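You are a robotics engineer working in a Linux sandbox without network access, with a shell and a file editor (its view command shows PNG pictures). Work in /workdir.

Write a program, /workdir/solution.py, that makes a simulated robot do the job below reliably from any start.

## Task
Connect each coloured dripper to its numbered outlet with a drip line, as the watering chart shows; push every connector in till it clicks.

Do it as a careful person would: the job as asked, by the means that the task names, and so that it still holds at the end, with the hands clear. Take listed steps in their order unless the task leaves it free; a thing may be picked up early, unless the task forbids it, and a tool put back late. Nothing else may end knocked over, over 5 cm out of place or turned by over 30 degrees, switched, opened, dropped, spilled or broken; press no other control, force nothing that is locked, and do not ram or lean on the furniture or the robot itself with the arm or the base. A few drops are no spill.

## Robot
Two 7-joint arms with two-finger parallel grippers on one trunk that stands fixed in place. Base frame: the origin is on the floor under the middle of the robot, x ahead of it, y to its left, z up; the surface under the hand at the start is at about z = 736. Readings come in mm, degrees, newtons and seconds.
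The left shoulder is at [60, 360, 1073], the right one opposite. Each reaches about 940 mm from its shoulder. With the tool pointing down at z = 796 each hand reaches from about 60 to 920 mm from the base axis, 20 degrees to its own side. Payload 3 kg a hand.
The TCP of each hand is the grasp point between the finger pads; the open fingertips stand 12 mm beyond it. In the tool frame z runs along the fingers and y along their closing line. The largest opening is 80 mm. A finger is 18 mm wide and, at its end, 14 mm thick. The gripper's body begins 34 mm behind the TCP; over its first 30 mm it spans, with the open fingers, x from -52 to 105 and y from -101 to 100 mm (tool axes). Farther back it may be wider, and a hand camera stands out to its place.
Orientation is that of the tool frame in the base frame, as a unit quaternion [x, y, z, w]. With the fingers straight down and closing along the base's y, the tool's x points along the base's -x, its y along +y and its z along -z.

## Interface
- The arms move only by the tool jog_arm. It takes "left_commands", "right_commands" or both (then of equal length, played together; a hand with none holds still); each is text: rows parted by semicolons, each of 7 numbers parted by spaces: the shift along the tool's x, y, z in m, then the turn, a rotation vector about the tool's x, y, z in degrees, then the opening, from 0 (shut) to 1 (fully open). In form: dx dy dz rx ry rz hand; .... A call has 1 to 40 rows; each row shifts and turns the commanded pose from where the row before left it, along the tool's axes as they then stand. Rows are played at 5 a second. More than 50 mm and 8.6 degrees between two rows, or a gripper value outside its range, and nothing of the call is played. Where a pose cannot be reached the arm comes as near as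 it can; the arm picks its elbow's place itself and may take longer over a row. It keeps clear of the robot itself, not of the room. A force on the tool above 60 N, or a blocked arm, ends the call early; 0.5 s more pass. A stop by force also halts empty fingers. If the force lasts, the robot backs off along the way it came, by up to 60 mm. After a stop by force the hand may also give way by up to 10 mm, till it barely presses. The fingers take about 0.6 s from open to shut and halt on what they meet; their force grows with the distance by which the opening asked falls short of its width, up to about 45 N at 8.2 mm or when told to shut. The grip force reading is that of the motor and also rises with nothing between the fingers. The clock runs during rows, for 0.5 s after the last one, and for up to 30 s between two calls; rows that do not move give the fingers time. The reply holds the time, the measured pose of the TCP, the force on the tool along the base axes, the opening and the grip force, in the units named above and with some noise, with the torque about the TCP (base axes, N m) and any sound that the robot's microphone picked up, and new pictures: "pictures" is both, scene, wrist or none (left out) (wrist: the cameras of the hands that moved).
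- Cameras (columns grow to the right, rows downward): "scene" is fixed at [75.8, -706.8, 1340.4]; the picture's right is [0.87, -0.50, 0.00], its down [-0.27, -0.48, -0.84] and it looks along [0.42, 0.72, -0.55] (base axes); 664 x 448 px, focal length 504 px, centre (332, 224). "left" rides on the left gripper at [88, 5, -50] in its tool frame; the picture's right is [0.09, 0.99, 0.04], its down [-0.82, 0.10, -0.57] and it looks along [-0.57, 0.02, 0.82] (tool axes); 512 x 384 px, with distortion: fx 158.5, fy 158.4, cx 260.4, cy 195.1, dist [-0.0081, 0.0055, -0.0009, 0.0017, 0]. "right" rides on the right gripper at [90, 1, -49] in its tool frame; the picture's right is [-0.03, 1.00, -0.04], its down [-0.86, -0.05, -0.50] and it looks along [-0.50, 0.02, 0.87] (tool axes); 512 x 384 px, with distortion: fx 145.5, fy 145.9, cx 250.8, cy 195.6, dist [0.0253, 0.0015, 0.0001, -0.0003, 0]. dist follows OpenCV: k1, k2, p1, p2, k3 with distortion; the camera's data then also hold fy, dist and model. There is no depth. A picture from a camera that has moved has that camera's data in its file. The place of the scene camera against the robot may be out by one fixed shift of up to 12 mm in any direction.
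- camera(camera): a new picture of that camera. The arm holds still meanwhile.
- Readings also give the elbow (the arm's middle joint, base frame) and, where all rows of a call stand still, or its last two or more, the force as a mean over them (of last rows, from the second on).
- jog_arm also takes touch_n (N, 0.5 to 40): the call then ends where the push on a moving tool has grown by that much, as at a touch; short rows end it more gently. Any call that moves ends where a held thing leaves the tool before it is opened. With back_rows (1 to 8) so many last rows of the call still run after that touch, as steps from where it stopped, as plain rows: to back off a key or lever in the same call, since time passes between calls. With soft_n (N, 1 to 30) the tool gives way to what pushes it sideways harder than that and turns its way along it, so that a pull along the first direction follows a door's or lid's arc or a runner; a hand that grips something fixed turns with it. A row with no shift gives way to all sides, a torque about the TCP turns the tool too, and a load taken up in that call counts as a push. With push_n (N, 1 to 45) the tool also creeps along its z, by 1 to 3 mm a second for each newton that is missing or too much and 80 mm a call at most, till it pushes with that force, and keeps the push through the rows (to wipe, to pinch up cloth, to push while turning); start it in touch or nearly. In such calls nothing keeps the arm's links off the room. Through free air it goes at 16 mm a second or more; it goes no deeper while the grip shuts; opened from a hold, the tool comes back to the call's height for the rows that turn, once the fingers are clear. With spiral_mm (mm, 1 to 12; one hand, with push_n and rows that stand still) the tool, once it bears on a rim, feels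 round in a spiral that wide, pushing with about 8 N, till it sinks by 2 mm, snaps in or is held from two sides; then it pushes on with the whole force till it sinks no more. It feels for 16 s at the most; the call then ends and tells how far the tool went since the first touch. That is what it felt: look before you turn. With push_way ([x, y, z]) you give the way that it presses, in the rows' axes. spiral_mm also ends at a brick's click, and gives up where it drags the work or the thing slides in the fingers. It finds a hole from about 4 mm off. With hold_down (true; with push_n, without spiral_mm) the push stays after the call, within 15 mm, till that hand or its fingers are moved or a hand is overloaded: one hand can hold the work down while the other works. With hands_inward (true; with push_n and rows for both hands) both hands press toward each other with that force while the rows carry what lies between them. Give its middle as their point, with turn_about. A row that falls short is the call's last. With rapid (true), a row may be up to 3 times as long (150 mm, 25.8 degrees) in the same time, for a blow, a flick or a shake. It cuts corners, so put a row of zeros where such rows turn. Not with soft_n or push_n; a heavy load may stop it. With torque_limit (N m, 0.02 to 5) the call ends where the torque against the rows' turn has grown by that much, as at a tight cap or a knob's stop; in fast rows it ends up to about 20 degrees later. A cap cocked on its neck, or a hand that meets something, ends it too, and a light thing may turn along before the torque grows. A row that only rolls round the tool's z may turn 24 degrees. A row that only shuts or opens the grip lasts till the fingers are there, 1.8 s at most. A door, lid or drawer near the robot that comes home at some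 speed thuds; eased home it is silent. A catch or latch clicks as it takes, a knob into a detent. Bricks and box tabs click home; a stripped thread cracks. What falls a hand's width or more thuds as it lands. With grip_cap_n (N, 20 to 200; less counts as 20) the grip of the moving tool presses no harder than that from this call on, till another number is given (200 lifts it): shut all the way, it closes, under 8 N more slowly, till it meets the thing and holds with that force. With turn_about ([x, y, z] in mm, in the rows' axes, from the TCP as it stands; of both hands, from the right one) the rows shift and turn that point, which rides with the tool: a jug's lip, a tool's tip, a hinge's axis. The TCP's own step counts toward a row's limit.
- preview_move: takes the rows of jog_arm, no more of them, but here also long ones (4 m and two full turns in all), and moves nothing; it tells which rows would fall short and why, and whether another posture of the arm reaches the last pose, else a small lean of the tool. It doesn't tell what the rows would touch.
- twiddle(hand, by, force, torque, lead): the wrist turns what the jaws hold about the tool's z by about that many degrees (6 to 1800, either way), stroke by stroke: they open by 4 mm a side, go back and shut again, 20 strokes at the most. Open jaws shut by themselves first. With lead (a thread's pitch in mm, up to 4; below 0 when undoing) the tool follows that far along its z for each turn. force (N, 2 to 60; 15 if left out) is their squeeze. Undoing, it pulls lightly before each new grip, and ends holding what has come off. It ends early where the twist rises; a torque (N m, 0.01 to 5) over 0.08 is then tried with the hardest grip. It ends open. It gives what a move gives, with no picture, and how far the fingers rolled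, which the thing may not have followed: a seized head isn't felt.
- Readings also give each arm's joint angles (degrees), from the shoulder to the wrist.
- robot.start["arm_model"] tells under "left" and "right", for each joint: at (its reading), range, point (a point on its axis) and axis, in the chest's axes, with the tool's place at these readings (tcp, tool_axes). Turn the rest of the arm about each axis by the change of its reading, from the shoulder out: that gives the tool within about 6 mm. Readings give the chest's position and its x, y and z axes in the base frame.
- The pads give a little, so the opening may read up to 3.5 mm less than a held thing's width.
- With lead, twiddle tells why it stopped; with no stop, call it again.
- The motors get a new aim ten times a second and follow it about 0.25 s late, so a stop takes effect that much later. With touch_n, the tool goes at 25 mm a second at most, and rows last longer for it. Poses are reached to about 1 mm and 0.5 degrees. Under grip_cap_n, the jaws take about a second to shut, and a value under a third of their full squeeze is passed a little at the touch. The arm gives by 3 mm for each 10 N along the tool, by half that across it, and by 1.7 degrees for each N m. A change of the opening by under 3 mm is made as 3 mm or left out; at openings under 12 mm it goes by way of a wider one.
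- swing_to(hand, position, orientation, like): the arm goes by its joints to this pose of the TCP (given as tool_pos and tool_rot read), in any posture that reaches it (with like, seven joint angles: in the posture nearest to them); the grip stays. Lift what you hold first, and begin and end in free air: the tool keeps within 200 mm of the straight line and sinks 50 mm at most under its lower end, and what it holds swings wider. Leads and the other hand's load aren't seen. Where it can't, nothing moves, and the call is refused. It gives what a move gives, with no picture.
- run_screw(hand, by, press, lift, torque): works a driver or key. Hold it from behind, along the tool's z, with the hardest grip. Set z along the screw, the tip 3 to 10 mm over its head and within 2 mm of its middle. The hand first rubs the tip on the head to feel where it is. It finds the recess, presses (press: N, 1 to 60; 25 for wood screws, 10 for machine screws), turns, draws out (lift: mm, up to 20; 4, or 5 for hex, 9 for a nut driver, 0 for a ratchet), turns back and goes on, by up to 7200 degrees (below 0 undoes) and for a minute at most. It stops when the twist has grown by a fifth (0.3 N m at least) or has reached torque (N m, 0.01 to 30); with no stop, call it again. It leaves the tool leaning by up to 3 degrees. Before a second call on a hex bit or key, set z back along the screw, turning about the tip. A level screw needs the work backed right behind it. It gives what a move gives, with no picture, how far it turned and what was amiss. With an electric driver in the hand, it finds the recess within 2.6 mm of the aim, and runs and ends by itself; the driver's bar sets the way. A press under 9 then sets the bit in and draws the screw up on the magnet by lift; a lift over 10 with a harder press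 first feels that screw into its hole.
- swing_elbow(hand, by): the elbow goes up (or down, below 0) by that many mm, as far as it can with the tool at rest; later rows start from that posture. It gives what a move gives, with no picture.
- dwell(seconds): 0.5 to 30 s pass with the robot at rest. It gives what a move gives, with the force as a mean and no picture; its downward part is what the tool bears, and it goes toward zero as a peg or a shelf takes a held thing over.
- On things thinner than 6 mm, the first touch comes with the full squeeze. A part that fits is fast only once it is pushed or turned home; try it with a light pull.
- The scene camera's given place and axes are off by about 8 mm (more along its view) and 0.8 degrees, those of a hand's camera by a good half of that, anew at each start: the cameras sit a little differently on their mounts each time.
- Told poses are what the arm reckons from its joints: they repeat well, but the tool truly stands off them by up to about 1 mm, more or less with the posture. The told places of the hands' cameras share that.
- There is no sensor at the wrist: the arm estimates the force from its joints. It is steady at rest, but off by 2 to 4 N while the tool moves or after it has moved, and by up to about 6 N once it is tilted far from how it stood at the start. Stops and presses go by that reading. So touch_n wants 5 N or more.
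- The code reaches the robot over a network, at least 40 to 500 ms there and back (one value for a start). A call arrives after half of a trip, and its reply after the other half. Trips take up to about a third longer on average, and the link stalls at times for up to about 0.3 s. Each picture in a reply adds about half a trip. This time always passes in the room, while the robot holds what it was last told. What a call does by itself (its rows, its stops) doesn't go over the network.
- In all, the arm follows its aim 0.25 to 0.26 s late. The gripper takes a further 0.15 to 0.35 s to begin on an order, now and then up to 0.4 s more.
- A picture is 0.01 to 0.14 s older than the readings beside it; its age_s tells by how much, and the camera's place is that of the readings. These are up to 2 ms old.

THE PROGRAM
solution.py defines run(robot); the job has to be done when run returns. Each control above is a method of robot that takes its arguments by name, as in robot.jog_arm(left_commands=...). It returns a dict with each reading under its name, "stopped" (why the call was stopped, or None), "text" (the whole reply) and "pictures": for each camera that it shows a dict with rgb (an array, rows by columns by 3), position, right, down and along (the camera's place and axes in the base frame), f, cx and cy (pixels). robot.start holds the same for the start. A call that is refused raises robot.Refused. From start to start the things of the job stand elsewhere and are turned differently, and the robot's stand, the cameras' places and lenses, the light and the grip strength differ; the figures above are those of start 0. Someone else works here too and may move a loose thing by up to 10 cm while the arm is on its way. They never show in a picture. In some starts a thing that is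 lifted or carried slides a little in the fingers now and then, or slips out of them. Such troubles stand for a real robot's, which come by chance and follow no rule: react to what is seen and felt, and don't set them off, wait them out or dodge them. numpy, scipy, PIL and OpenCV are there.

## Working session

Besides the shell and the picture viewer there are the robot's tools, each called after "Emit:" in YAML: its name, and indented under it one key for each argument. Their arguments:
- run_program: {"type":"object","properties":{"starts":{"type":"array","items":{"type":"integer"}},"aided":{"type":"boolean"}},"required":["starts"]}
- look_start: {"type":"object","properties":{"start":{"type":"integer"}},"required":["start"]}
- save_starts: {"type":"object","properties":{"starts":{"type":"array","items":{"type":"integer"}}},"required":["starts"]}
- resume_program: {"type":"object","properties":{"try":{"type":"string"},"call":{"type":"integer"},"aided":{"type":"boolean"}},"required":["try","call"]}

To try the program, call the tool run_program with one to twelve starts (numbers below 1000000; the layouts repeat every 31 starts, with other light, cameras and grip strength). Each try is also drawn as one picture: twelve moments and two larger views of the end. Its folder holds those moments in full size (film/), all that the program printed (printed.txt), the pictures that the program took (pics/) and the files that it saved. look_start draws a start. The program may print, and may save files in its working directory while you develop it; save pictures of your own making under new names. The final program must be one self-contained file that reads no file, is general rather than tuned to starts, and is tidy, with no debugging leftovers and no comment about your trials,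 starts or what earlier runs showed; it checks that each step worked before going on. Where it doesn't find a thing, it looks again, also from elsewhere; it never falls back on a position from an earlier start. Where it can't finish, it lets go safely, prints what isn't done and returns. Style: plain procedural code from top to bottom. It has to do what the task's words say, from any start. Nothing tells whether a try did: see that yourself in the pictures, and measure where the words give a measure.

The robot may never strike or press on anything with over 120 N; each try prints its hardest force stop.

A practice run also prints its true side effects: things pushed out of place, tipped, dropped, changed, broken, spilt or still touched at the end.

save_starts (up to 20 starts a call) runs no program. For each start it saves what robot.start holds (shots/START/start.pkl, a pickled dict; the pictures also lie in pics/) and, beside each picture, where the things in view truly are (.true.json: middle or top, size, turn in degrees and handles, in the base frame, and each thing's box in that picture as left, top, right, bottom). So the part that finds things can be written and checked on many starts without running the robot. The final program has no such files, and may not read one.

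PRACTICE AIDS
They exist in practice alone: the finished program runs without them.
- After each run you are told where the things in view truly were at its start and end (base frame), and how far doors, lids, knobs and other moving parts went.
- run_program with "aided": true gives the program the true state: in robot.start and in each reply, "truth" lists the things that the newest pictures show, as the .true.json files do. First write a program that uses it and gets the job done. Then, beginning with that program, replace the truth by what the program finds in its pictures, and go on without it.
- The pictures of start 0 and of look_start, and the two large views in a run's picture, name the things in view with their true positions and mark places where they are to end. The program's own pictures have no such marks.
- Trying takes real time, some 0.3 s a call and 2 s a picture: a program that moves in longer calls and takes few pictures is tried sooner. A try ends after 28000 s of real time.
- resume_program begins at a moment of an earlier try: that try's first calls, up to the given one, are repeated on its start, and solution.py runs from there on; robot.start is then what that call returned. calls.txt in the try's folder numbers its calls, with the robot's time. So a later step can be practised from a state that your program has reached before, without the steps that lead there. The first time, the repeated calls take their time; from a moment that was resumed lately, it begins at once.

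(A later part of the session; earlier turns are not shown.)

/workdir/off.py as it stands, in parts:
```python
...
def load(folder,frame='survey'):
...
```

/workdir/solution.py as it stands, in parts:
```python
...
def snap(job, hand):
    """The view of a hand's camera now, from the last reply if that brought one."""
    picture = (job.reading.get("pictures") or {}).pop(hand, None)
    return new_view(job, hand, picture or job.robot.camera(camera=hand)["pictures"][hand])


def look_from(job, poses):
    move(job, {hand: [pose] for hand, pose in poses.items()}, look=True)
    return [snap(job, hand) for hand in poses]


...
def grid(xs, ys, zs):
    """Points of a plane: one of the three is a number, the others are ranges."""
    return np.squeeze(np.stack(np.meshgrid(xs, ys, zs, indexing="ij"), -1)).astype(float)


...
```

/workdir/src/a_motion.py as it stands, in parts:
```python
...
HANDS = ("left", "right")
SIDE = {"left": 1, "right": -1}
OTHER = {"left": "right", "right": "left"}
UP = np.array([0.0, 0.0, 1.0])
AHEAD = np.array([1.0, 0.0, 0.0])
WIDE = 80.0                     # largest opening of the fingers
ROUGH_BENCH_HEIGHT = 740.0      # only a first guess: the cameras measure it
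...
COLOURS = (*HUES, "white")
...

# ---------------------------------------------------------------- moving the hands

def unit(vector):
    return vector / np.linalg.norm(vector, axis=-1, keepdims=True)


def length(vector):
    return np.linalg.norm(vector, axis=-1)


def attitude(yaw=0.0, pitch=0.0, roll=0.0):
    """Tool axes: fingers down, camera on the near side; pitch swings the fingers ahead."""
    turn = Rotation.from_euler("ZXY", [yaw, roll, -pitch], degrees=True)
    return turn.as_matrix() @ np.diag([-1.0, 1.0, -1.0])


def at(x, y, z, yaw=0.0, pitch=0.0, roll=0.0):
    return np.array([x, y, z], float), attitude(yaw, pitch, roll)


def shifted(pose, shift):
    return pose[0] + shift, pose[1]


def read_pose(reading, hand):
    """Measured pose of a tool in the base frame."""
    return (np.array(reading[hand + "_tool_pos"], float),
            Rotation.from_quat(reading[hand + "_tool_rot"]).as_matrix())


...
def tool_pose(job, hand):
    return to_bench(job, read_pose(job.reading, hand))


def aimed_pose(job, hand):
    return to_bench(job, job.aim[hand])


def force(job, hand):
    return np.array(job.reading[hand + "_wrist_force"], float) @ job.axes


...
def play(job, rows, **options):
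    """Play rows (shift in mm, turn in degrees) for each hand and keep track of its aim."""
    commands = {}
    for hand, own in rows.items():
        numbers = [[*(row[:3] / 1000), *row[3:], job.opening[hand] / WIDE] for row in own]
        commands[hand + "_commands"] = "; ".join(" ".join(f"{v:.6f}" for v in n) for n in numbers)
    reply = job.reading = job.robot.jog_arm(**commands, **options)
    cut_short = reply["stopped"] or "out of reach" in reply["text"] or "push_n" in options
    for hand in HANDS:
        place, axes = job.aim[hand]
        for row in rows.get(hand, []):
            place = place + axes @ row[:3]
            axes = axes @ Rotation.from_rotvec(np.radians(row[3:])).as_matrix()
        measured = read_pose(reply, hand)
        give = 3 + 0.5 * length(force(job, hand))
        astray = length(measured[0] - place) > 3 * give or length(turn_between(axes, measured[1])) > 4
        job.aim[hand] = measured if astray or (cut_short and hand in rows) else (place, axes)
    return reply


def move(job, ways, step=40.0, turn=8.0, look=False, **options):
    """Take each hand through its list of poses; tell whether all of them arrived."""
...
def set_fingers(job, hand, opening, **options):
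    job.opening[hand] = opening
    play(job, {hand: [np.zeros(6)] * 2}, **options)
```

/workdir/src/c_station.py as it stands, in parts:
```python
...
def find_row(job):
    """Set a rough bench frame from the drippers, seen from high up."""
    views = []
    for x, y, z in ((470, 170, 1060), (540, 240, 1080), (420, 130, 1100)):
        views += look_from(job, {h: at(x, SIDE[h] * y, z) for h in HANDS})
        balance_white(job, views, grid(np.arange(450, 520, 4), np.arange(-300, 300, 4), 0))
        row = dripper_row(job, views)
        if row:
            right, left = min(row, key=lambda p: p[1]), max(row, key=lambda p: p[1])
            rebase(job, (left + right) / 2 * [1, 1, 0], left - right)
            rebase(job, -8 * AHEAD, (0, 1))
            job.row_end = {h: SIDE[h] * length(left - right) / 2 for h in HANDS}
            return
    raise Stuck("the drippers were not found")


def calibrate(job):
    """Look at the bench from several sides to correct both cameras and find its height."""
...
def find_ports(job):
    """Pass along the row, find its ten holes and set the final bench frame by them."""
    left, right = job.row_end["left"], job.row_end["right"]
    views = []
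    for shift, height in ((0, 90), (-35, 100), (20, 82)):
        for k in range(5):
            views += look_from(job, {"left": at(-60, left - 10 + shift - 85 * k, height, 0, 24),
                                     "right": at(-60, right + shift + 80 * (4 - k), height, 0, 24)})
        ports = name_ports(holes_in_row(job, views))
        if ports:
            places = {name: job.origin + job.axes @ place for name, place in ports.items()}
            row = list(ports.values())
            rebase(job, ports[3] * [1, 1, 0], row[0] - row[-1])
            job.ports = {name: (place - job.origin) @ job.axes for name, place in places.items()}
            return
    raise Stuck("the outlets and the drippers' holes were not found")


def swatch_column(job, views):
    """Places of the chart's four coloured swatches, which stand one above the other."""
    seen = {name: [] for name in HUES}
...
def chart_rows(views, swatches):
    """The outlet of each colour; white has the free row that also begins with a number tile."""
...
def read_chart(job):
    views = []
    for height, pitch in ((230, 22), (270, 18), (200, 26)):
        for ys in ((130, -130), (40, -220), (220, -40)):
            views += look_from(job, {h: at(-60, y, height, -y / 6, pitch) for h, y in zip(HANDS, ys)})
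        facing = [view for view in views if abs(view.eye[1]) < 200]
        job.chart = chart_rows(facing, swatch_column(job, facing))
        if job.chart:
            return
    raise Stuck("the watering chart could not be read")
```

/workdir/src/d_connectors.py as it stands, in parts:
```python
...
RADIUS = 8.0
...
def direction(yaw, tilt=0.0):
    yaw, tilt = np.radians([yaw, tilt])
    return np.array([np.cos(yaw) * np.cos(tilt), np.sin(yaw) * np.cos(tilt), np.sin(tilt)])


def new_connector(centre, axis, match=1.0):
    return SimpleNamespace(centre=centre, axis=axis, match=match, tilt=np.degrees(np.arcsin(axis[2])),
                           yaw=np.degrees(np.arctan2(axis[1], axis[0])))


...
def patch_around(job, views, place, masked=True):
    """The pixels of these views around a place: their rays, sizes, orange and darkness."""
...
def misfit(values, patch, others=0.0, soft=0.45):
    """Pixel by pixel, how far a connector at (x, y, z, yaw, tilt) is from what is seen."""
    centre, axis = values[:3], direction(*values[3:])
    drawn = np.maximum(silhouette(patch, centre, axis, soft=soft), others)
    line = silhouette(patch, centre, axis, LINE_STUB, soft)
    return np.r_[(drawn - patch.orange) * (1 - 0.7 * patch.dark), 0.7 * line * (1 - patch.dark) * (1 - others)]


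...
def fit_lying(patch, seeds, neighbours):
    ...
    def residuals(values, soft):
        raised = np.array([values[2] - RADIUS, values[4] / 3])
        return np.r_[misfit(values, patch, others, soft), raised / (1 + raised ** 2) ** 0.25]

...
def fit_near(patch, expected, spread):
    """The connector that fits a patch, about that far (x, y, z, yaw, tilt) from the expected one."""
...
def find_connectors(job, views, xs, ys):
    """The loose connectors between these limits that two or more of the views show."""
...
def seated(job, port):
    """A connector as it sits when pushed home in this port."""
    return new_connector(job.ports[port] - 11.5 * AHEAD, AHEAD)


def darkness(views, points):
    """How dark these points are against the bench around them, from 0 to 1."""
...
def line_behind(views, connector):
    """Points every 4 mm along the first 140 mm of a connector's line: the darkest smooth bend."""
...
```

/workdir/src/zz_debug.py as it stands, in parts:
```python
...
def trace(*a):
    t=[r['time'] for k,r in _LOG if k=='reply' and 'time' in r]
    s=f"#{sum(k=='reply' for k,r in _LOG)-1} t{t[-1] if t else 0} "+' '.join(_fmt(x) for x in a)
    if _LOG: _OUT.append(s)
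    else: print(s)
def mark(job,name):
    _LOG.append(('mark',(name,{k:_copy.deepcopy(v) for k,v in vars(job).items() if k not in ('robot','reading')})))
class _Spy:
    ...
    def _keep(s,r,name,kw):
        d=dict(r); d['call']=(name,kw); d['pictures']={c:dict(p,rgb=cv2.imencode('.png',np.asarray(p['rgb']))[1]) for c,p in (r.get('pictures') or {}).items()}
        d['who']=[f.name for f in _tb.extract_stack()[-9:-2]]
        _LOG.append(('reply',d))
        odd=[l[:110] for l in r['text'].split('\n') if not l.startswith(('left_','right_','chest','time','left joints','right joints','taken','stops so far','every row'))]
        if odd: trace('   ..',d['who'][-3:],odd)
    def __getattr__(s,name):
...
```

View /workdir/v/b.png

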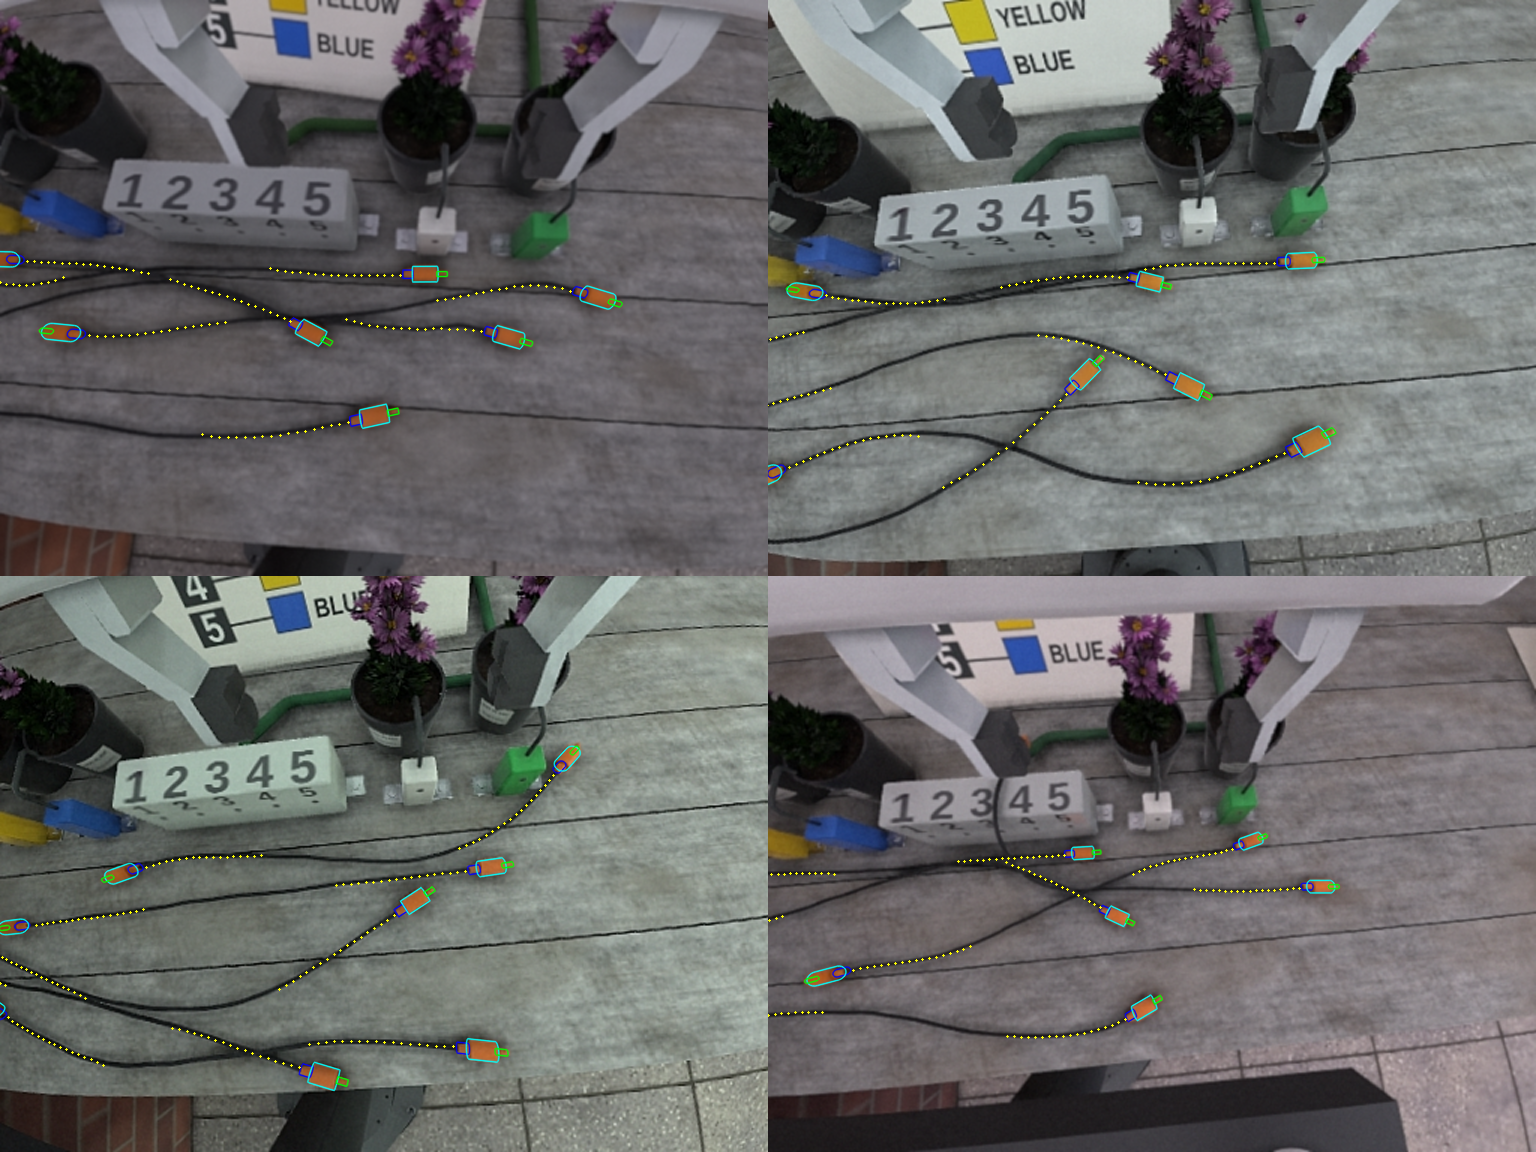

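```bash
cd /workdir && python3 - <<'EOF'
s=open('src/d_connectors.py').read()
s=s.replace('''        return np.r_[misfit(values, patch, others, soft), raised / (1 + raised ** 2) ** 0.25]''','''        return np.r_[misfit(values, patch, others, soft), raised / (1 + raised ** 2) ** 0.25, min(raised[0], 0)]''')
open('src/d_connectors.py','w').write(s)
s=open('src/a_motion.py').read()
s=s.replace('''# ---------------------------------------------------------------- moving the hands''','''class Mishap(Exception):
    """A step did not work and has to be tried afresh."""


# ---------------------------------------------------------------- moving the hands''')
s=s.replace('''    cut_short = reply''','''    job.clicks += "snap" in str(reply.get("heard"))
    cut_short = reply''')
open('src/a_motion.py','w').write(s)
EOF
cat > src/e_handling.py <<'EOF'
# ---------------------------------------------------------------- room for the hand

# The hand behind its fingers, as boxes in the tool's axes: body, body, side box, camera, wrist.
HAND = (((-21, 21), (-102, 102), (-56, -33)), ((-32, 32), (-102, 102), (-110, -48)),
        ((-53, -30), (-22, 22), (-85, -46)), ((60, 115), (-30, 30), (-110, -42)),
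        ((-68, 68), (-68, 68), (-200, -112)))
HAND_POINTS = np.concatenate([grid(*(np.linspace(a, b, (b - a) // 11 + 2) for a, b in box)).reshape(-1, 3)
                              for box in HAND])
CARRY_HEIGHT = 80.0
LANE = -125.0                   # hands travel along the row at this distance from it
WRIST_ROOM = 320.0              # an arm is cramped when its wrist comes nearer to its shoulder


def obstacles(job):
    """Boxes round the manifold, the drippers with their stalks and pots, and plugged connectors."""
    boxes = [((0, 60), (job.ports[5][1] - 26, job.ports[1][1] + 26), (0, 76)),
             ((-400, 400), (job.limit["left"] + 60, 2000), (0, 2000))]
    for colour in COLOURS:
        y = job.ports[colour][1]
        boxes += [((0, 30), (y - 15, y + 15), (0, 61)), ((14, 70), (y - 6, y + 6), (0, 98)),
                  ((48, 160), (y - 55, y + 55), (0, 205))]
    boxes += [((-40, 0), (job.ports[p][1] - 8, job.ports[p][1] + 8), (30, 48)) for p in job.plugged]
    return np.array(boxes, float).transpose(2, 0, 1)


def clearance(job, pose):
    """How near the hand, leaving out its fingers, comes to the fixtures in this pose."""
    low, high = obstacles(job)
    points = (pose[0] + HAND_POINTS @ pose[1].T)[:, None]
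    return length(np.maximum(np.maximum(low - points, points - high), 0)).min()


def tip_drop(pitch):
    """How far the fingertips' lowest edge lies under the TCP."""
    return 12 * np.cos(np.radians(pitch)) + 8.5 * abs(np.sin(np.radians(pitch)))


def roomy_pitch(job, hand, x):
    """The largest pitch that keeps the wrist well ahead of the shoulder."""
    shoulder = np.array(job.robot.start["arm_model"][hand]["point"][0])
    spare = x - ((shoulder - job.origin) @ job.axes)[0] - WRIST_ROOM
    return np.degrees(np.arcsin(np.clip(spare / 207, -0.45, 1)))


def easy(job, hand, x, y, z=CARRY_HEIGHT, yaw=None):
    """A pose that is easy on the arm; unless told, the hand points a little outward."""
    lean = Rotation.from_euler("y", max(-roomy_pitch(job, hand, x), 0), degrees=True).as_matrix()
    return np.array([x, y, z], float), lean @ attitude(35 * SIDE[hand] if yaw is None else yaw)


def raise_elbow(job, hand):
    job.reading = job.robot.swing_elbow(hand=hand, by=400)


def withdraw(job, hand):
    """Lift an empty hand straight up, bring it back to the lane and ease the arm."""
    place, axes = aimed_pose(job, hand)
    z = max(place[2], 115)
    move(job, {hand: [(np.r_[place[:2], z], axes), (np.array([LANE, place[1], z]), axes)]})
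    job.opening[hand] = WIDE
    move(job, {hand: [easy(job, hand, LANE + 25, place[1], z + 15, 0)]})
    raise_elbow(job, hand)


def park(job, hand):
    """Take an empty hand out of the other one's way."""
    rest = easy(job, hand, -90, job.limit[hand] - SIDE[hand] * 130, 190, 0)
    if length(tool_pose(job, hand)[0] - rest[0]) > 10:
        withdraw(job, hand)
        move(job, {hand: [rest]})


def look_down(job, hand, places, height=180):
    """Views from straight above these places."""
    job.opening[hand] = WIDE
    pitch = -30 if height > 150 else -15
    return [look_from(job, {hand: at(np.clip(x + 60, -150, -50), np.clip(y, *sorted(job.limit.values())),
                                     height, 0, pitch)})[0] for x, y in places]


def survey(job, hand, first, last):
    """The loose connectors on that stretch of the bench, and the views that show them."""
    ys = np.linspace(first, last, int(abs(last - first) / 135) + 2)
    views = look_down(job, hand, [(-135 + 20 * (-1) ** k, y) for k, y in enumerate(ys)])
    span = max(min(ys) - 110, job.limit["right"] - 45), min(max(ys) + 110, job.limit["left"] + 50)
    found = find_connectors(job, views, (-315, 90), span)
    trace("survey", hand, [np.r_[c.centre, c.yaw, c.match * 100].round().astype(int) for c in found])
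    mark(job, "survey")
    return found, views


# ---------------------------------------------------------------- taking a connector

GRIP_PITCHES = (15, 23)         # the hand leans back from the connector, to clear the stalks
GRIP_DEPTHS = (7.5, 10.3)       # of the axis under the TCP: on a bare bench, and among lines
GRIP_BACK = 4.5                 # the fingers take the body behind its middle
AJAR = 27.0


def grip_pose(connector, pitch, depth=GRIP_DEPTHS[0]):
    axes = attitude(connector.yaw, pitch + np.clip(connector.tilt, -25, 10))
    return connector.centre - GRIP_BACK * connector.axis + depth * UP, axes


def footprint(connector):
    """Where the two fingers come down on either side of a connector."""
    along, across = np.meshgrid(np.arange(-12, 9, 2.0), np.r_[-27:-10:2, 11:28:2])
    return (connector.centre + along[..., None] * direction(connector.yaw)
            + across[..., None] * direction(connector.yaw + 90))


def grip_pitch(job, hand, connector, others):
    """The pitch with which this hand can take the connector as it lies, or None."""
    for other in others:
        offset = footprint(connector) - other.centre
        beside = offset - np.clip(offset @ other.axis, -9, 9)[..., None] * other.axis
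        if other is not connector and other.centre[2] > connector.centre[2] - 10:
            if length(beside[..., :2]).min() < RADIUS:
                return None
    if not -165 < SIDE[hand] * connector.yaw < 135:
        return None
    for pitch in GRIP_PITCHES:
        if all(clearance(job, shifted(grip_pose(connector, pitch), rise * UP)) > 3 for rise in (0, 45, 95)):
            return pitch
    return None


def rake(job, hand, connector, views):
    """Hook the line just behind its connector with shut fingers and draw it away from the ports."""
    def pose_at(x, y, rise=1.2):
        pitch = min(np.interp(x, (-100, -30), (5, 25)), roomy_pitch(job, hand, x + 30))
        return at(x, y, tip_drop(pitch) + rise, 0, pitch)

    line = line_behind(views, connector)
    plugs = np.array([1e4] + [job.ports[port][1] for port in job.plugged])
    choices = []
    for k in range(3, len(line) - 1):
        y = line[k, 1]
        behind = line[np.abs(line[:, 1] - y) < 15, 0].max() + 7
        x = behind + 8
        while clearance(job, pose_at(x, y)) < 2.5 or (x > -15 and y > job.row_end["right"] - 45):
            x -= 2
        on_body = abs(y - connector.centre[1]) < 28
        worth = min(x - behind, 4) - 0.2 * k - 30 * on_body - 30 * (np.abs(plugs - y).min() < 42)
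        choices.append((worth, x, y, x - behind))
    _, x, y, room = max(choices)
    end = min(LANE, x - 45) if room > -3 else x - 35
    trace("rake", hand, connector.centre, connector.yaw, "at", x, y, "room", room)
    job.opening[hand] = 0
    if not move(job, {hand: [shifted(pose_at(x, y), [-35, 0, 100]), pose_at(x, y, 55)]}):
        withdraw(job, hand)
        raise Mishap("a line is out of reach")
    if move(job, {hand: [pose_at(x, y, 11)]}, step=5, touch_n=8):
        move(job, {hand: [pose_at(x, y)]}, step=1.5, touch_n=6)
    rise = tool_pose(job, hand)[0][2] - pose_at(x, y, 0)[0][2]
    trace("  down", rise, force(job, hand))
    if rise < 18:
        way = [pose_at(x - 12, y, max(rise - 0.5, 1.2))] + [pose_at(s, y) for s in np.linspace(x - 20, end, 4)]
        move(job, {hand: way}, step=5, touch_n=18)
    move(job, {hand: [shifted(tool_pose(job, hand), [3, 0, 25])]}, step=15)
    withdraw(job, hand)


def look_closely(job, hand, connector, views):
    """The same connector as these views show it, and all that lie around it."""
    x, y, _ = connector.centre
    around = find_connectors(job, views, (x - 60, x + 60), (y - 60, y + 60))
    near = [c for c in around if length(c.centre - connector.centre) < 12 and c.axis @ connector.axis > 0.8]
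    mark(job, "close")
    if not near:
        trace("  lost sight", connector.centre, [np.r_[c.centre, c.yaw, c.match * 100] for c in around])
        raise Mishap("a connector is no longer where it was seen")
    return min(near, key=lambda c: length(c.centre - connector.centre)), around


def hold_as(job, hand, connector):
    place, axes = tool_pose(job, hand)
    job.held[hand] = (connector.centre - place) @ axes, connector.axis @ axes


def in_hand(job, hand, pose=None):
    """The held connector, with the tool where it is or in that pose."""
    place, axes = pose or tool_pose(job, hand)
    return new_connector(place + axes @ job.held[hand][0], axes @ job.held[hand][1])


def check_holds(job):
    for hand in HANDS:
        if job.held[hand]:
            job.last_seen[hand] = in_hand(job, hand).centre
            if not 12.5 < job.reading[hand + "_opening"] < 16.8:
                job.held[hand] = None
                trace("  opening", hand, job.reading[hand + "_opening"])
                raise Mishap(f"the {hand} hand has no proper hold of its connector")


def carry(job, ways, touch=13):
    """Move with a connector in hand, feeling for a snag."""
    for goals in zip(*ways.values()):
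        for _ in range(4):
            arrived = move(job, {hand: [goal] for hand, goal in zip(ways, goals)}, step=15, turn=6, touch_n=touch)
            check_holds(job)
            if arrived:
                break
            trace("  carry halted", [force(job, hand) for hand in ways])
            if "out of reach" in job.reading["text"]:
                for hand in HANDS:
                    raise_elbow(job, hand)
            elif max(length(force(job, hand)) for hand in ways) > touch - 3:
                move(job, {h: [shifted(tool_pose(job, h), 20 * unit(force(job, h) * [1, 1, 0] + UP))] for h in ways})
                raise Mishap("a line is caught")
        else:
            raise Mishap("a hand could not get to its place")


def grasp(job, hand, connector, pitch):
    """Look at a connector from close by, take it and lift it to the lane."""
    x, y, _ = connector.centre
    views = look_down(job, hand, [(x, y - 35 * SIDE[hand]), (x, y + 35 * SIDE[hand])], 115)
    connector, _ = look_closely(job, hand, connector, views)
    place, axes = grip_pose(connector, pitch)
    way = [(np.array([min(place[0], LANE + 15), place[1], 115]), axes), (np.r_[place[:2], 115], axes),
           (place + 45 * UP, axes)]
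    if not move(job, {hand: way}, look=True):
        raise Mishap("a connector is out of reach")
    before = connector
    connector, around = look_closely(job, hand, connector, views + [snap(job, hand)])
    pitch = grip_pitch(job, hand, connector, around)
    if pitch is None:
        raise Mishap("there is no room for the fingers")
    crowded = (darkness(views, footprint(connector) * [1, 1, 0.5]) > 0.7).mean() > 0.03
    depth = GRIP_DEPTHS[int(crowded and connector.centre[2] < RADIUS + 3)]
    pose = grip_pose(connector, pitch, depth)
    trace("grasp", hand, np.r_[connector.centre, connector.yaw, connector.tilt, connector.match * 100],
          "moved", connector.centre - before.centre, "depth", depth, "pitch", pitch)
    set_fingers(job, hand, AJAR)
    if move(job, {hand: [shifted(pose, 14 * UP)]}, step=5, touch_n=7):
        move(job, {hand: [pose]}, step=2.5, touch_n=6)
    short = tool_pose(job, hand)[0][2] - pose[0][2]
    trace("  down", tool_pose(job, hand)[0] - pose[0], force(job, hand), job.reading[hand + "_joint angles"])
    if depth + short > 11.5 or length((tool_pose(job, hand)[0] - pose[0])[:2]) > 3:
        raise Mishap("the fingers did not get down beside the connector")
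    if job.reading["stopped"]:
        move(job, {hand: [shifted(tool_pose(job, hand), 0.7 * UP)]})
    set_fingers(job, hand, 0)
    hold_as(job, hand, connector)
    trace("  shut", job.reading[hand + "_opening"], job.reading[hand + "_gripper_force"])
    check_holds(job)
    lift = [(np.r_[pose[0][:2], CARRY_HEIGHT], pose[1])]
    if pose[0][0] > LANE + 20:
        lift.append((np.array([LANE + 15, y, CARRY_HEIGHT]), pose[1]))
    return lift


def take(job, hand, stretch, worth):
    """Take the loose connector of the greatest worth on that stretch, raking it free if need be.

    Gives the way up from the bench, or None if no connector there is worth anything.
    """
    for _ in range(6):
        found, views = survey(job, hand, *stretch)
        ranked = []
        for connector in found:
            failures = sum(length(connector.centre - place) < 15 for place in job.failed_at)
            if worth(connector) is not None and failures < 3:
                raked = job.raked is not None and abs(connector.centre[1] - job.raked) < 25
                pitch = grip_pitch(job, hand, connector, found) if failures < 2 else None
                if pitch or connector.centre[0] > -200:
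                    ranked.append((worth(connector) - 150 * failures + 250 * raked, pitch, connector))
        job.raked = None
        if not ranked:
            return None
        _, pitch, connector = max(ranked, key=lambda entry: entry[0])
        job.failed_at.append(connector.centre)
        if pitch:
            lift = grasp(job, hand, connector, pitch)
            job.failed_at.pop()
            return lift
        rake(job, hand, connector, views)
        job.raked = connector.centre[1]
    return None


def lay_down(job, hand):
    """Put whatever the hand has on the bench, away from the ports, and get clear."""
    job.held[hand] = None
    place, axes = tool_pose(job, hand)
    if job.opening[hand] == 0 and job.reading[hand + "_opening"] > 2 and place[2] > 25:
        spot = np.array([np.clip(place[0], -170, LANE - 15), place[1], 22])
        move(job, {hand: [(np.r_[spot[:2], place[2]], axes)]}, step=15, touch_n=12)
        move(job, {hand: [(np.r_[tool_pose(job, hand)[0][:2], 22], axes)]}, step=5, touch_n=6)
        job.last_seen[hand] = tool_pose(job, hand)[0]
    if job.opening[hand] < AJAR:
        set_fingers(job, hand, max(AJAR, job.reading[hand + "_opening"] + 8))
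    park(job, hand)


# ---------------------------------------------------------------- plugging in

def presenting(job, hand, centre):
    """The pose that has the held connector at that place, pointing straight at the ports."""
    offset, axis = job.held[hand]
    axes = attitude(0, np.degrees(np.arctan2(axis[2], -axis[0])))
    axes = Rotation.from_euler("z", -np.arctan2(*(axes @ axis)[1::-1])).as_matrix() @ axes
    return centre - axes @ offset, axes


def look_in_hand(job, hand):
    """See how the connector sits in the fingers now; the hand must point at the ports."""
    expected = in_hand(job, hand)
    patch = patch_around(job, [snap(job, hand)], expected.centre, masked=False)
    connector = fit_near(patch, expected, np.array([0.8, 1, 2, 2, 4]))
    trace("in hand", hand, connector.centre - expected.centre, connector.yaw - expected.yaw,
          connector.tilt - expected.tilt, connector.match, job.reading[hand + "_opening"], true_offset(job, connector))
    mark(job, "inhand")
    if connector.match < 0.5:
        raise Mishap("a connector does not sit well in the fingers")
    hold_as(job, hand, connector)


def push_home(job, hand):
    """Feel for the hole, push, and pull lightly; tell whether the connector clicked and holds."""
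    clicks = job.clicks
    play(job, {hand: [np.zeros(6)] * 10}, push_n=45, spiral_mm=4, push_way=list(tool_pose(job, hand)[1][0]))
    depth = in_hand(job, hand).centre
    pushed = force(job, hand)
    move(job, {hand: [shifted(tool_pose(job, hand), -7 * AHEAD)]}, step=0.8, touch_n=5 + max(-pushed[0], 0))
    trace("pushed", depth, pushed, "clicks", job.clicks - clicks, "pulled", in_hand(job, hand).centre - depth,
          force(job, hand), job.reading["stopped"], true_offset(job, in_hand(job, hand)))
    return job.clicks > clicks and bool(job.reading["stopped"])


def is_seated(job, views, port):
    """Whether these views show a connector all the way in this port."""
    home = seated(job, port)
    connector = fit_near(patch_around(job, views, home.centre), home, np.array([6, 0.7, 0.4, 1, 1]))
    trace("seated", port, connector.centre - home.centre, connector.match, true_offset(job, connector))
    return connector.match > 0.5 and connector.centre[0] > home.centre[0] - 2.8


def plug_in(job, hand, port):
    hole = job.ports[port]
    carry(job, {hand: [presenting(job, hand, hole + [-45, 0, 35])]})
    for _ in range(3):
        look_in_hand(job, hand)
        home = presenting(job, hand, seated(job, port).centre)
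        if clearance(job, home) < 1.5 or home[1][0, 2] > 0.5 or home[0][0] + 12 * home[1][0, 2] > -9:
            trace("  no room", clearance(job, home), home[1][0, 2], home[0][0] + 12 * home[1][0, 2])
            raise Mishap("a connector has slid too far in the fingers")
        ready = presenting(job, hand, hole - 28 * AHEAD)
        carry(job, {hand: [shifted(ready, [-4, 0, 18]), ready]}, touch=9)
        if push_home(job, hand):
            break
        carry(job, {hand: [shifted(tool_pose(job, hand), -14 * AHEAD)]}, touch=25)
    else:
        raise Mishap(f"the connector did not click into port {port}")
    job.held[hand] = None
    set_fingers(job, hand, AJAR - 2)
    move(job, {hand: [shifted(tool_pose(job, hand), [-3, 0, 30]), shifted(tool_pose(job, hand), [-35, 0, 70])]},
         step=15)
    views = look_down(job, hand, [(0, hole[1])], 115)
    mark(job, "seated")
    if not is_seated(job, views, port):
        raise Mishap(f"the connector did not stay in port {port}")
    job.plugged.add(port)


# ---------------------------------------------------------------- one line

LINE_LENGTH = 495.0             # between the tails of its two connectors


def tail_of(connector):
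    return connector.centre - 22.5 * connector.axis


def tail_pose(job, hand, anchor, distance, x=LANE):
    """An easy pose on the hand's own side of the anchor, with the held tail that far from it."""
    pose = easy(job, hand, x, 0)
    offset = tail_of(in_hand(job, hand, pose)) - anchor
    along = np.sqrt(max(distance ** 2 - offset[0] ** 2 - offset[2] ** 2, 0))
    return shifted(pose, [0, SIDE[hand] * along - offset[1], 0])


def tug(job, hand, anchor, x=LANE):
    """Draw the line straight, away from the anchor; tell whether it came taut at its full length."""
    carry(job, {hand: [tail_pose(job, hand, anchor, LINE_LENGTH - 35, x)]})
    move(job, {hand: [tail_pose(job, hand, anchor, LINE_LENGTH + 30, x)]}, step=1.7, touch_n=6)
    taut = bool(job.reading["stopped"])
    trace("tug", hand, taut, length(tail_of(in_hand(job, hand)) - anchor), [force(job, h) for h in HANDS])
    check_holds(job)
    move(job, {hand: [tail_pose(job, hand, anchor, LINE_LENGTH - 35, x)]}, step=15)
    return taut


def take_right_end(job):
    """Take a line by the end that points to the right, those near the outlets first."""
    def worth(connector):
        x, y, _ = connector.centre
        if job.last_seen["right"] is not None and length(connector.centre - job.last_seen["right"]) < 110:
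            return 500 - length(connector.centre - job.last_seen["right"])
        return y + 1.5 * x if connector.axis[1] < 0.5 else None

    far = min(job.row_end["right"] - 130, 0 if job.last_seen["right"] is None else job.last_seen["right"][1])
    for stretch in ((-70, far), (job.limit["right"], 150)):
        lift = take(job, "right", stretch, worth)
        if lift:
            carry(job, {"right": lift + [easy(job, "right", LANE, lift[0][0][1] - 20)]})
            raise_elbow(job, "right")
            return
    raise Mishap("no loose line can be taken by its right end")


def take_left_end(job):
    """Draw the held line out from among the others, then take its other end and prove it by a tug."""
    def worth(connector):
        span = tail_of(connector) - anchor
        if length(span) > LINE_LENGTH + 25 or connector.axis @ unit(span) < -0.2:
            return None
        return 4 * length(span)

    carry(job, {"right": [easy(job, "right", LANE - 15, job.limit["right"] + 220, 60),
                          easy(job, "right", LANE - 60, job.limit["right"], 60)]})
    anchor = tail_of(in_hand(job, "right"))
    lift = take(job, "left", (anchor[1] + LINE_LENGTH + 60, anchor[1] + LINE_LENGTH - 50), worth)
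    if not lift:
        job.held["right"] = None
        raise Mishap("the other end of the line cannot be taken")
    carry(job, {"right": [easy(job, "right", LANE - 30, job.limit["right"] + 60)] * len(lift), "left": lift})
    carry(job, {"left": [easy(job, "left", LANE, lift[0][0][1])]})
    raise_elbow(job, "left")
    if not tug(job, "left", tail_of(in_hand(job, "right"))):
        carry(job, {"left": [shifted(aimed_pose(job, "left"), [0, 220, 0])]})
        job.held["left"] = None
        raise Mishap("the two hands had ends of different lines")


def take_free_end(job, hand, port):
    """Take the loose end of the line that is plugged into this port, and prove it by a tug."""
    def worth(connector):
        if length(tail_of(connector) - anchor) > LINE_LENGTH + 15:
            return None
        return 0 if job.last_seen[hand] is None else -length(connector.centre - job.last_seen[hand])

    anchor = tail_of(seated(job, port))
    lift = take(job, hand, (anchor[1] + SIDE[hand] * 100, anchor[1] + SIDE[hand] * 450), worth)
    if not lift:
        raise Mishap(f"the loose end of the line in port {port} cannot be taken")
    carry(job, {hand: lift + [easy(job, hand, LANE, lift[0][0][1])]})
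    raise_elbow(job, hand)
    if not tug(job, hand, anchor):
        lay_down(job, hand)
        job.failed_at += [job.last_seen[hand]] * 2
        job.last_seen[hand] = None
        raise Mishap("the end that was taken belongs to another line")


def connect_once(job, ports):
    """Go on with one line from wherever it stands. ports gives the port for each hand."""
    todo = [hand for hand in HANDS if ports[hand] not in job.plugged]
    if len(todo) == 2:
        if not job.held["right"]:
            take_right_end(job)
        take_left_end(job)
        shift = [0, job.ports[ports["left"]][1] - aimed_pose(job, "left")[0][1], 0]
        right_y = aimed_pose(job, "right")[0][1] + shift[1]
        carry(job, {"left": [shifted(aimed_pose(job, "left"), shift)], "right": [easy(job, "right", LANE, right_y)]})
        carry(job, {"right": [easy(job, "right", LANE + 30, right_y + 60)]})
    elif not job.held[todo[0]]:
        take_free_end(job, todo[0], ports[OTHER[todo[0]]])
    for hand in todo:
        plug_in(job, hand, ports[hand])
        park(job, hand)


def connect(job, colour):
    """Join a dripper to its outlet, beginning afresh after each mishap."""
    pair = sorted((colour, job.chart[colour]), key=lambda port: -job.ports[port][1])
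    job.last_seen, job.failed_at = dict.fromkeys(HANDS), []
    for _ in range(ATTEMPTS):
        if job.plugged.issuperset(pair):
            return
        try:
            connect_once(job, dict(zip(HANDS, pair)))
        except Mishap as mishap:
            print(f"{colour}: {mishap}")
            trace("MISHAP", colour, mishap)
            lay_down(job, "left")
            if not job.held["right"] or job.plugged.intersection(pair):
                lay_down(job, "right")


def inspect(job):
    """Look at every port again and forget those whose connector is not home."""
    for hand in HANDS:
        own = sorted((p for p in job.plugged if SIDE[hand] * (job.ports[p][1] - 20) > 0),
                     key=lambda p: -SIDE[hand] * job.ports[p][1])
        for port in own:
            if not is_seated(job, look_down(job, hand, [(0, job.ports[port][1])], 115), port):
                job.plugged.remove(port)
        park(job, hand)
    mark(job, "inspect")


ATTEMPTS = 4


def run(robot):
    job = SimpleNamespace(
        robot=robot, reading=dict(robot.start, pictures={}), origin=ROUGH_BENCH_HEIGHT * UP, axes=np.eye(3),
        aim={h: read_pose(robot.start, h) for h in HANDS}, opening=dict.fromkeys(HANDS, WIDE),
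        mount={h: np.zeros(6) for h in HANDS}, gain={}, held=dict.fromkeys(HANDS), clicks=0,
        chart={}, plugged=set(), raked=None)
    try:
        find_row(job)
        calibrate(job)
        find_ports(job)
        read_chart(job)
        mark(job, "ready")
        for hand in HANDS:
            park(job, hand)
        for colour in sorted(COLOURS, key=lambda c: -job.ports[c][1]):
            trace("=====", colour)
            connect(job, colour)
            mark(job, "line")
        inspect(job)
    except (Stuck, robot.Refused) as trouble:
        print("Cannot go on:", trouble)
    undone = [c for c in COLOURS if not job.plugged.issuperset((c, job.chart.get(c)))]
    print("Not connected: " + ", ".join(undone) if undone else "All five drippers are connected.")
EOF
python3 - <<'EOF'
s=open('/workdir/src/c_station.py').read()
s=s.replace('''            job.ports = {name: (place - job.origin) @ job.axes for name, place in places.items()}
''','''            job.ports = {name: (place - job.origin) @ job.axes for name, place in places.items()}
            ys = [place[1] for place in job.ports.values()]
            job.row_end = {"left": max(ys), "right": min(ys)}
            job.limit = {"left": max(ys) + 75, "right": min(ys) - 345}
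            trace("ports", job.origin, [p for p in job.ports.values()])
            mark(job, "ports")
''')
s=s.replace('''        job.chart = chart_rows(facing, swatch_column(job, facing))
        if job.chart:''','''        job.chart = chart_rows(facing, swatch_column(job, facing)) or {}
        if job.chart:''')
s=s.replace("((470, 170, 1060), (540, 240, 1080), (420, 130, 1100))","((470, 170, 1050), (540, 240, 1060), (420, 130, 1070))")
open('/workdir/src/c_station.py','w').write(s)
s=open('/workdir/src/zz_debug.py').read()
s=s.replace('''def mark(job,name):''','''def true_offset(job,connector):
    T=[(np.array(t['centre'])-job.origin)@job.axes for t in job.reading.get('truth') or [] if t['name']=='line connector']
    T=[t-connector.centre for t in T if length(t-connector.centre)<25]
    return ('TRUE',min(T,key=length)) if T else ''
def mark(job,name):''')
s=s.replace("if odd: trace('   ..',d['who'][-3:],odd)","if odd and name!='swing_elbow': trace('   ..',[w for w in d['who'] if w not in ('move','play')][-2:],odd)")
s=s.replace("l[:110]","l.replace('out of reach, approached as far as the arm can','OOR')[:100]")
open('/workdir/src/zz_debug.py','w').write(s)
EOF
cat > build.sh <<'EOF'
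#!/bin/sh
cd /workdir && cat src/[a-y]_*.py src/zz_debug.py > solution.py && python3 -c "import solution" && (python3 -m pyflakes solution.py 2>/dev/null; true)
EOF
chmod +x build.sh; ./build.sh; python3 - <<'EOF'
import pickle
log=pickle.load(open('/workdir/runs/009_start4/log.pkl','rb'))
r=[r for k,r in log if k=='reply'][1]
print([l for l in r['text'].split('\n') if 'reach' in l], r['right_joint angles'], r['right_tool_pos'])
EOF
```

```text
['right hand out of reach, approached as far as the arm can: row 11 (row 11: the arm is stretched; short by 36.0 mm and 0.0 degrees)'] [17.5, 23.0, 7.9, 25.3, -4.1, 131.8, 22.1] [544.2, -174.8, 1442.5]
```

```bash
cd /workdir && sed -i 's/((470, 170, 1050), (540, 240, 1060), (420, 130, 1070))/((470, 170, 320), (540, 240, 340), (420, 130, 360))/' src/c_station.py && ./build.sh
```

```text
(no output)
```

Emit:
run_program:
  starts: [0,5,20]
  aided: true

```text
start 0: the program ran to its end; ended at 292 s after 135 calls; force stops 0; side effects: drip line3 a on the floor; drip line3 b on the floor; drip line4 b was dropped, not set down; picture: runs/012_start0/film.png
truly, at the start (base frame, mm): drip line middle [349.0, 41.0, 737.0]; line connector middle [338.0, 303.0, 744.0], turned -8.0 degrees; line connector middle [400.0, -221.0, 744.0], turned -178.0 degrees; drip line middle [430.0, -89.0, 738.0]; line connector middle [382.0, 171.0, 744.0], turned -1.0 degrees; line connector middle [405.0, -347.0, 744.0], turned 158.0 degrees; drip line middle [546.0, -66.0, 738.0]; line connector middle [569.0, 202.0, 744.0], turned -4.0 degrees; line connector middle [538.0, -336.0, 744.0], turned -178.0 degrees; drip line middle [493.0, -152.0, 740.0]; line connector middle [465.0, 110.0, 744.0], turned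 21.0 degrees; line connector middle [480.0, -418.0, 744.0], turned -170.0 degrees; drip line middle [526.0, 3.0, 742.0]; line connector middle [504.0, 253.0, 744.0], turned 30.0 degrees; line connector middle [499.0, -250.0, 744.0], turned -6.0 degrees; potted aster middle [710.0, 249.0, 824.0], turned -108.0 degrees
truly, at the end (base frame, mm): drip line middle [339.0, 54.0, 732.0]; line connector middle [326.0, 317.0, 746.0], turned 15.0 degrees; line connector middle [408.0, -204.0, 744.0], turned -158.0 degrees; drip line middle [433.0, -84.0, 739.0]; line connector middle [375.0, 177.0, 744.0], turned 9.0 degrees; line connector middle [427.0, -348.0, 744.0], turned 167.0 degrees; drip line middle [546.0, -66.0, 739.0]; line connector middle [569.0, 202.0, 744.0], turned -4.0 degrees; line connector middle [538.0, -336.0, 744.0], turned -178.0 degrees; drip line middle [601.0, 463.0, -1.0]; line connector middle [551.0, 553.0, 6.0], turned 110.0 degrees; drip line middle [503.0, 110.0, 745.0]; line connector middle [584.0, 346.0, 776.0], turned -82.0 degrees; line connector middle [517.0, -133.0, 744.0], turned -133.0 degrees; potted aster middle [702.0, 357.0, 823.0], turned -100.0 degrees; potted aster middle [710.0, 249.0, 824.0], turned -108.0 degrees
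red: a hand could not get to its place
red: a line is caught
red: a line is caught
red: a line is caught
yellow: a line is caught
yellow: a line is caught
yellow: a line is caught
yellow: a line is caught
blue: a line is caught
blue: a line is caught
blue: a line is caught
blue: a line is caught
white: a line is caught
white: a line is caught
white: a line is caught
white: a line is caught
green: a line is caught
green: a line is caught
green: a line is caught
green: a line is caught
Not connected: red, yellow, green, blue, white

start 5: the program ran to its end; ended at 440 s after 193 calls; force stops 0; side effects: drip line3 a on the floor; drip line3 b on the floor; drip line2 b was dropped, not set down; picture: runs/012_start5/film.png
truly, at the start (base frame, mm): drip line middle [373.0, 94.0, 740.0]; line connector middle [368.0, 363.0, 746.0], turned 5.0 degrees; line connector middle [388.0, -175.0, 746.0], turned -167.0 degrees; drip line middle [485.0, -128.0, 741.0]; line connector middle [459.0, 140.0, 746.0], turned -4.0 degrees; line connector middle [504.0, -393.0, 746.0], turned 161.0 degrees; drip line middle [485.0, 149.0, 742.0]; line connector middle [463.0, -110.0, 747.0], turned 164.0 degrees; drip line middle [498.0, -37.0, 743.0]; line connector middle [534.0, 229.0, 746.0], turned -180.0 degrees; line connector middle [463.0, -303.0, 746.0], turned -14.0 degrees; drip line middle [523.0, 48.0, 740.0]; line connector middle [539.0, 312.0, 746.0], turned 161.0 degrees; line connector middle [526.0, -221.0, 746.0], turned 1.0 degrees; potted aster middle [661.0, 240.0, 826.0], turned -94.0 degrees; potted aster middle [649.0, -342.0, 825.0], turned -86.0 degrees
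truly, at the end (base frame, mm): drip line middle [367.0, 69.0, 740.0]; line connector middle [369.0, 340.0, 746.0], turned -5.0 degrees; line connector middle [380.0, -200.0, 746.0], turned -172.0 degrees; drip line middle [435.0, -149.0, 742.0]; line connector middle [432.0, 102.0, 746.0], turned 149.0 degrees; line connector middle [511.0, -401.0, 746.0], turned 2.0 degrees; drip line middle [371.0, -218.0, 740.0]; line connector middle [344.0, 49.0, 746.0], turned -13.0 degrees; line connector middle [438.0, -475.0, 746.0], turned -144.0 degrees; drip line middle [296.0, 83.0, 2.0]; line connector middle [175.0, 282.0, 6.0], turned 30.0 degrees; line connector middle [236.0, 27.0, 6.0], turned 54.0 degrees; drip line middle [501.0, 31.0, 740.0]; line connector middle [377.0, 254.0, 746.0], turned -155.0 degrees; line connector middle [523.0, -220.0, 746.0], turned -10.0 degrees; potted aster middle [661.0, 240.0, 826.0], turned -94.0 degrees
truly, parts that move: card punnet left inner wall turns from 90 (shut) to 0 (open) degrees: -0 at the start, -0 to -0 on the way, -0 at the end
red: a hand could not get to its place
red: the fingers did not get down beside the connector
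red: a hand could not get to its place
red: a hand could not get to its place
yellow: a hand could not get to its place
yellow: a hand could not get to its place
yellow: a hand could not get to its place
yellow: a hand could not get to its place
blue: a hand could not get to its place
blue: a hand could not get to its place
blue: a hand could not get to its place
blue: a hand could not get to its place
white: a hand could not get to its place
white: a hand could not get to its place
white: a hand could not get to its place
white: a hand could not get to its place
green: a hand could not get to its place
green: a hand could not get to its place
green: a hand could not get to its place
green: a hand could not get to its place
Not connected: red, yellow, green, blue, white

start 20: the program ran to its end; ended at 975 s after 357 calls; force stops 0; side effects: drip line0 a on the floor; drip line0 b on the floor; drip line0 b was dropped, not set down; picture: runs/012_start20/film.png
truly, at the start (base frame, mm): drip line middle [285.0, 43.0, 739.0]; line connector middle [288.0, 309.0, 744.0], turned 20.0 degrees; line connector middle [281.0, -221.0, 744.0], turned -155.0 degrees; drip line middle [442.0, -210.0, 761.0]; line connector middle [587.0, -98.0, 798.0], turned 65.0 degrees; line connector middle [405.0, -456.0, 744.0], turned -5.0 degrees; drip line middle [445.0, 112.0, 739.0]; line connector middle [397.0, 378.0, 744.0], turned 8.0 degrees; line connector middle [472.0, -155.0, 744.0], turned 178.0 degrees; drip line middle [406.0, -115.0, 740.0]; line connector middle [345.0, 146.0, 744.0], turned 10.0 degrees; line connector middle [472.0, -376.0, 744.0], turned -165.0 degrees; drip line middle [460.0, 57.0, 741.0]; line connector middle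 [474.0, 325.0, 744.0], turned -2.0 degrees; line connector middle [387.0, -195.0, 745.0], turned 152.0 degrees; potted aster middle [603.0, -247.0, 838.0], turned -113.0 degrees
truly, at the end (base frame, mm): drip line middle [405.0, -159.0, 758.0]; line connector middle [570.0, -67.0, 810.0], turned 75.0 degrees; line connector middle [374.0, -397.0, 744.0], turned 3.0 degrees; drip line middle [436.0, 83.0, 743.0]; line connector middle [302.0, -83.0, 745.0], turned 111.0 degrees; drip line middle [355.0, -104.0, 739.0]; line connector middle [385.0, -371.0, 744.0], turned -163.0 degrees; drip line middle [289.0, -288.0, 739.0]; line connector middle [371.0, -80.0, 744.0], turned -76.0 degrees; line connector middle [370.0, -528.0, 744.0], turned -127.0 degrees; potted aster middle [602.0, 219.0, 824.0], turned -79.0 degrees; potted aster middle [604.0, 324.0, 823.0], turned -132.0 degrees; potted aster middle [596.0, 109.0, 833.0], turned -101.0 degrees; baby pumpkin middle [380.0, -799.0, 756.0], turned -89.0 degrees; potted aster middle [600.0, -363.0, 823.0], turned -103.0 degrees; card punnet left inner wall middle [421.0, -899.0, 737.0], turned to -0.0 degrees (shut 90.0, open 0.0)
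truly, parts that move: card punnet left inner wall turns from 90 (shut) to 0 (open) degrees: -0 at the start, -0 to -0 on the way, -0 at the end
red: the fingers did not get down beside the connector
red: a connector is no longer where it was seen
red: the fingers did not get down beside the connector
red: the fingers did not get down beside the connector
yellow: the fingers did not get down beside the connector
yellow: the fingers did not get down beside the connector
yellow: a connector is out of reach
yellow: a connector is out of reach
blue: a connector is out of reach
blue: a connector is out of reach
blue: a connector is out of reach
blue: a connector is out of reach
white: a connector is out of reach
white: a connector is out of reach
white: the fingers did not get down beside the connector
white: a connector is out of reach
green: a connector is out of reach
green: the other end of the line cannot be taken
green: the fingers did not get down beside the connector
green: a connector does not sit well in the fingers
Not connected: red, yellow, green, blue, white
```

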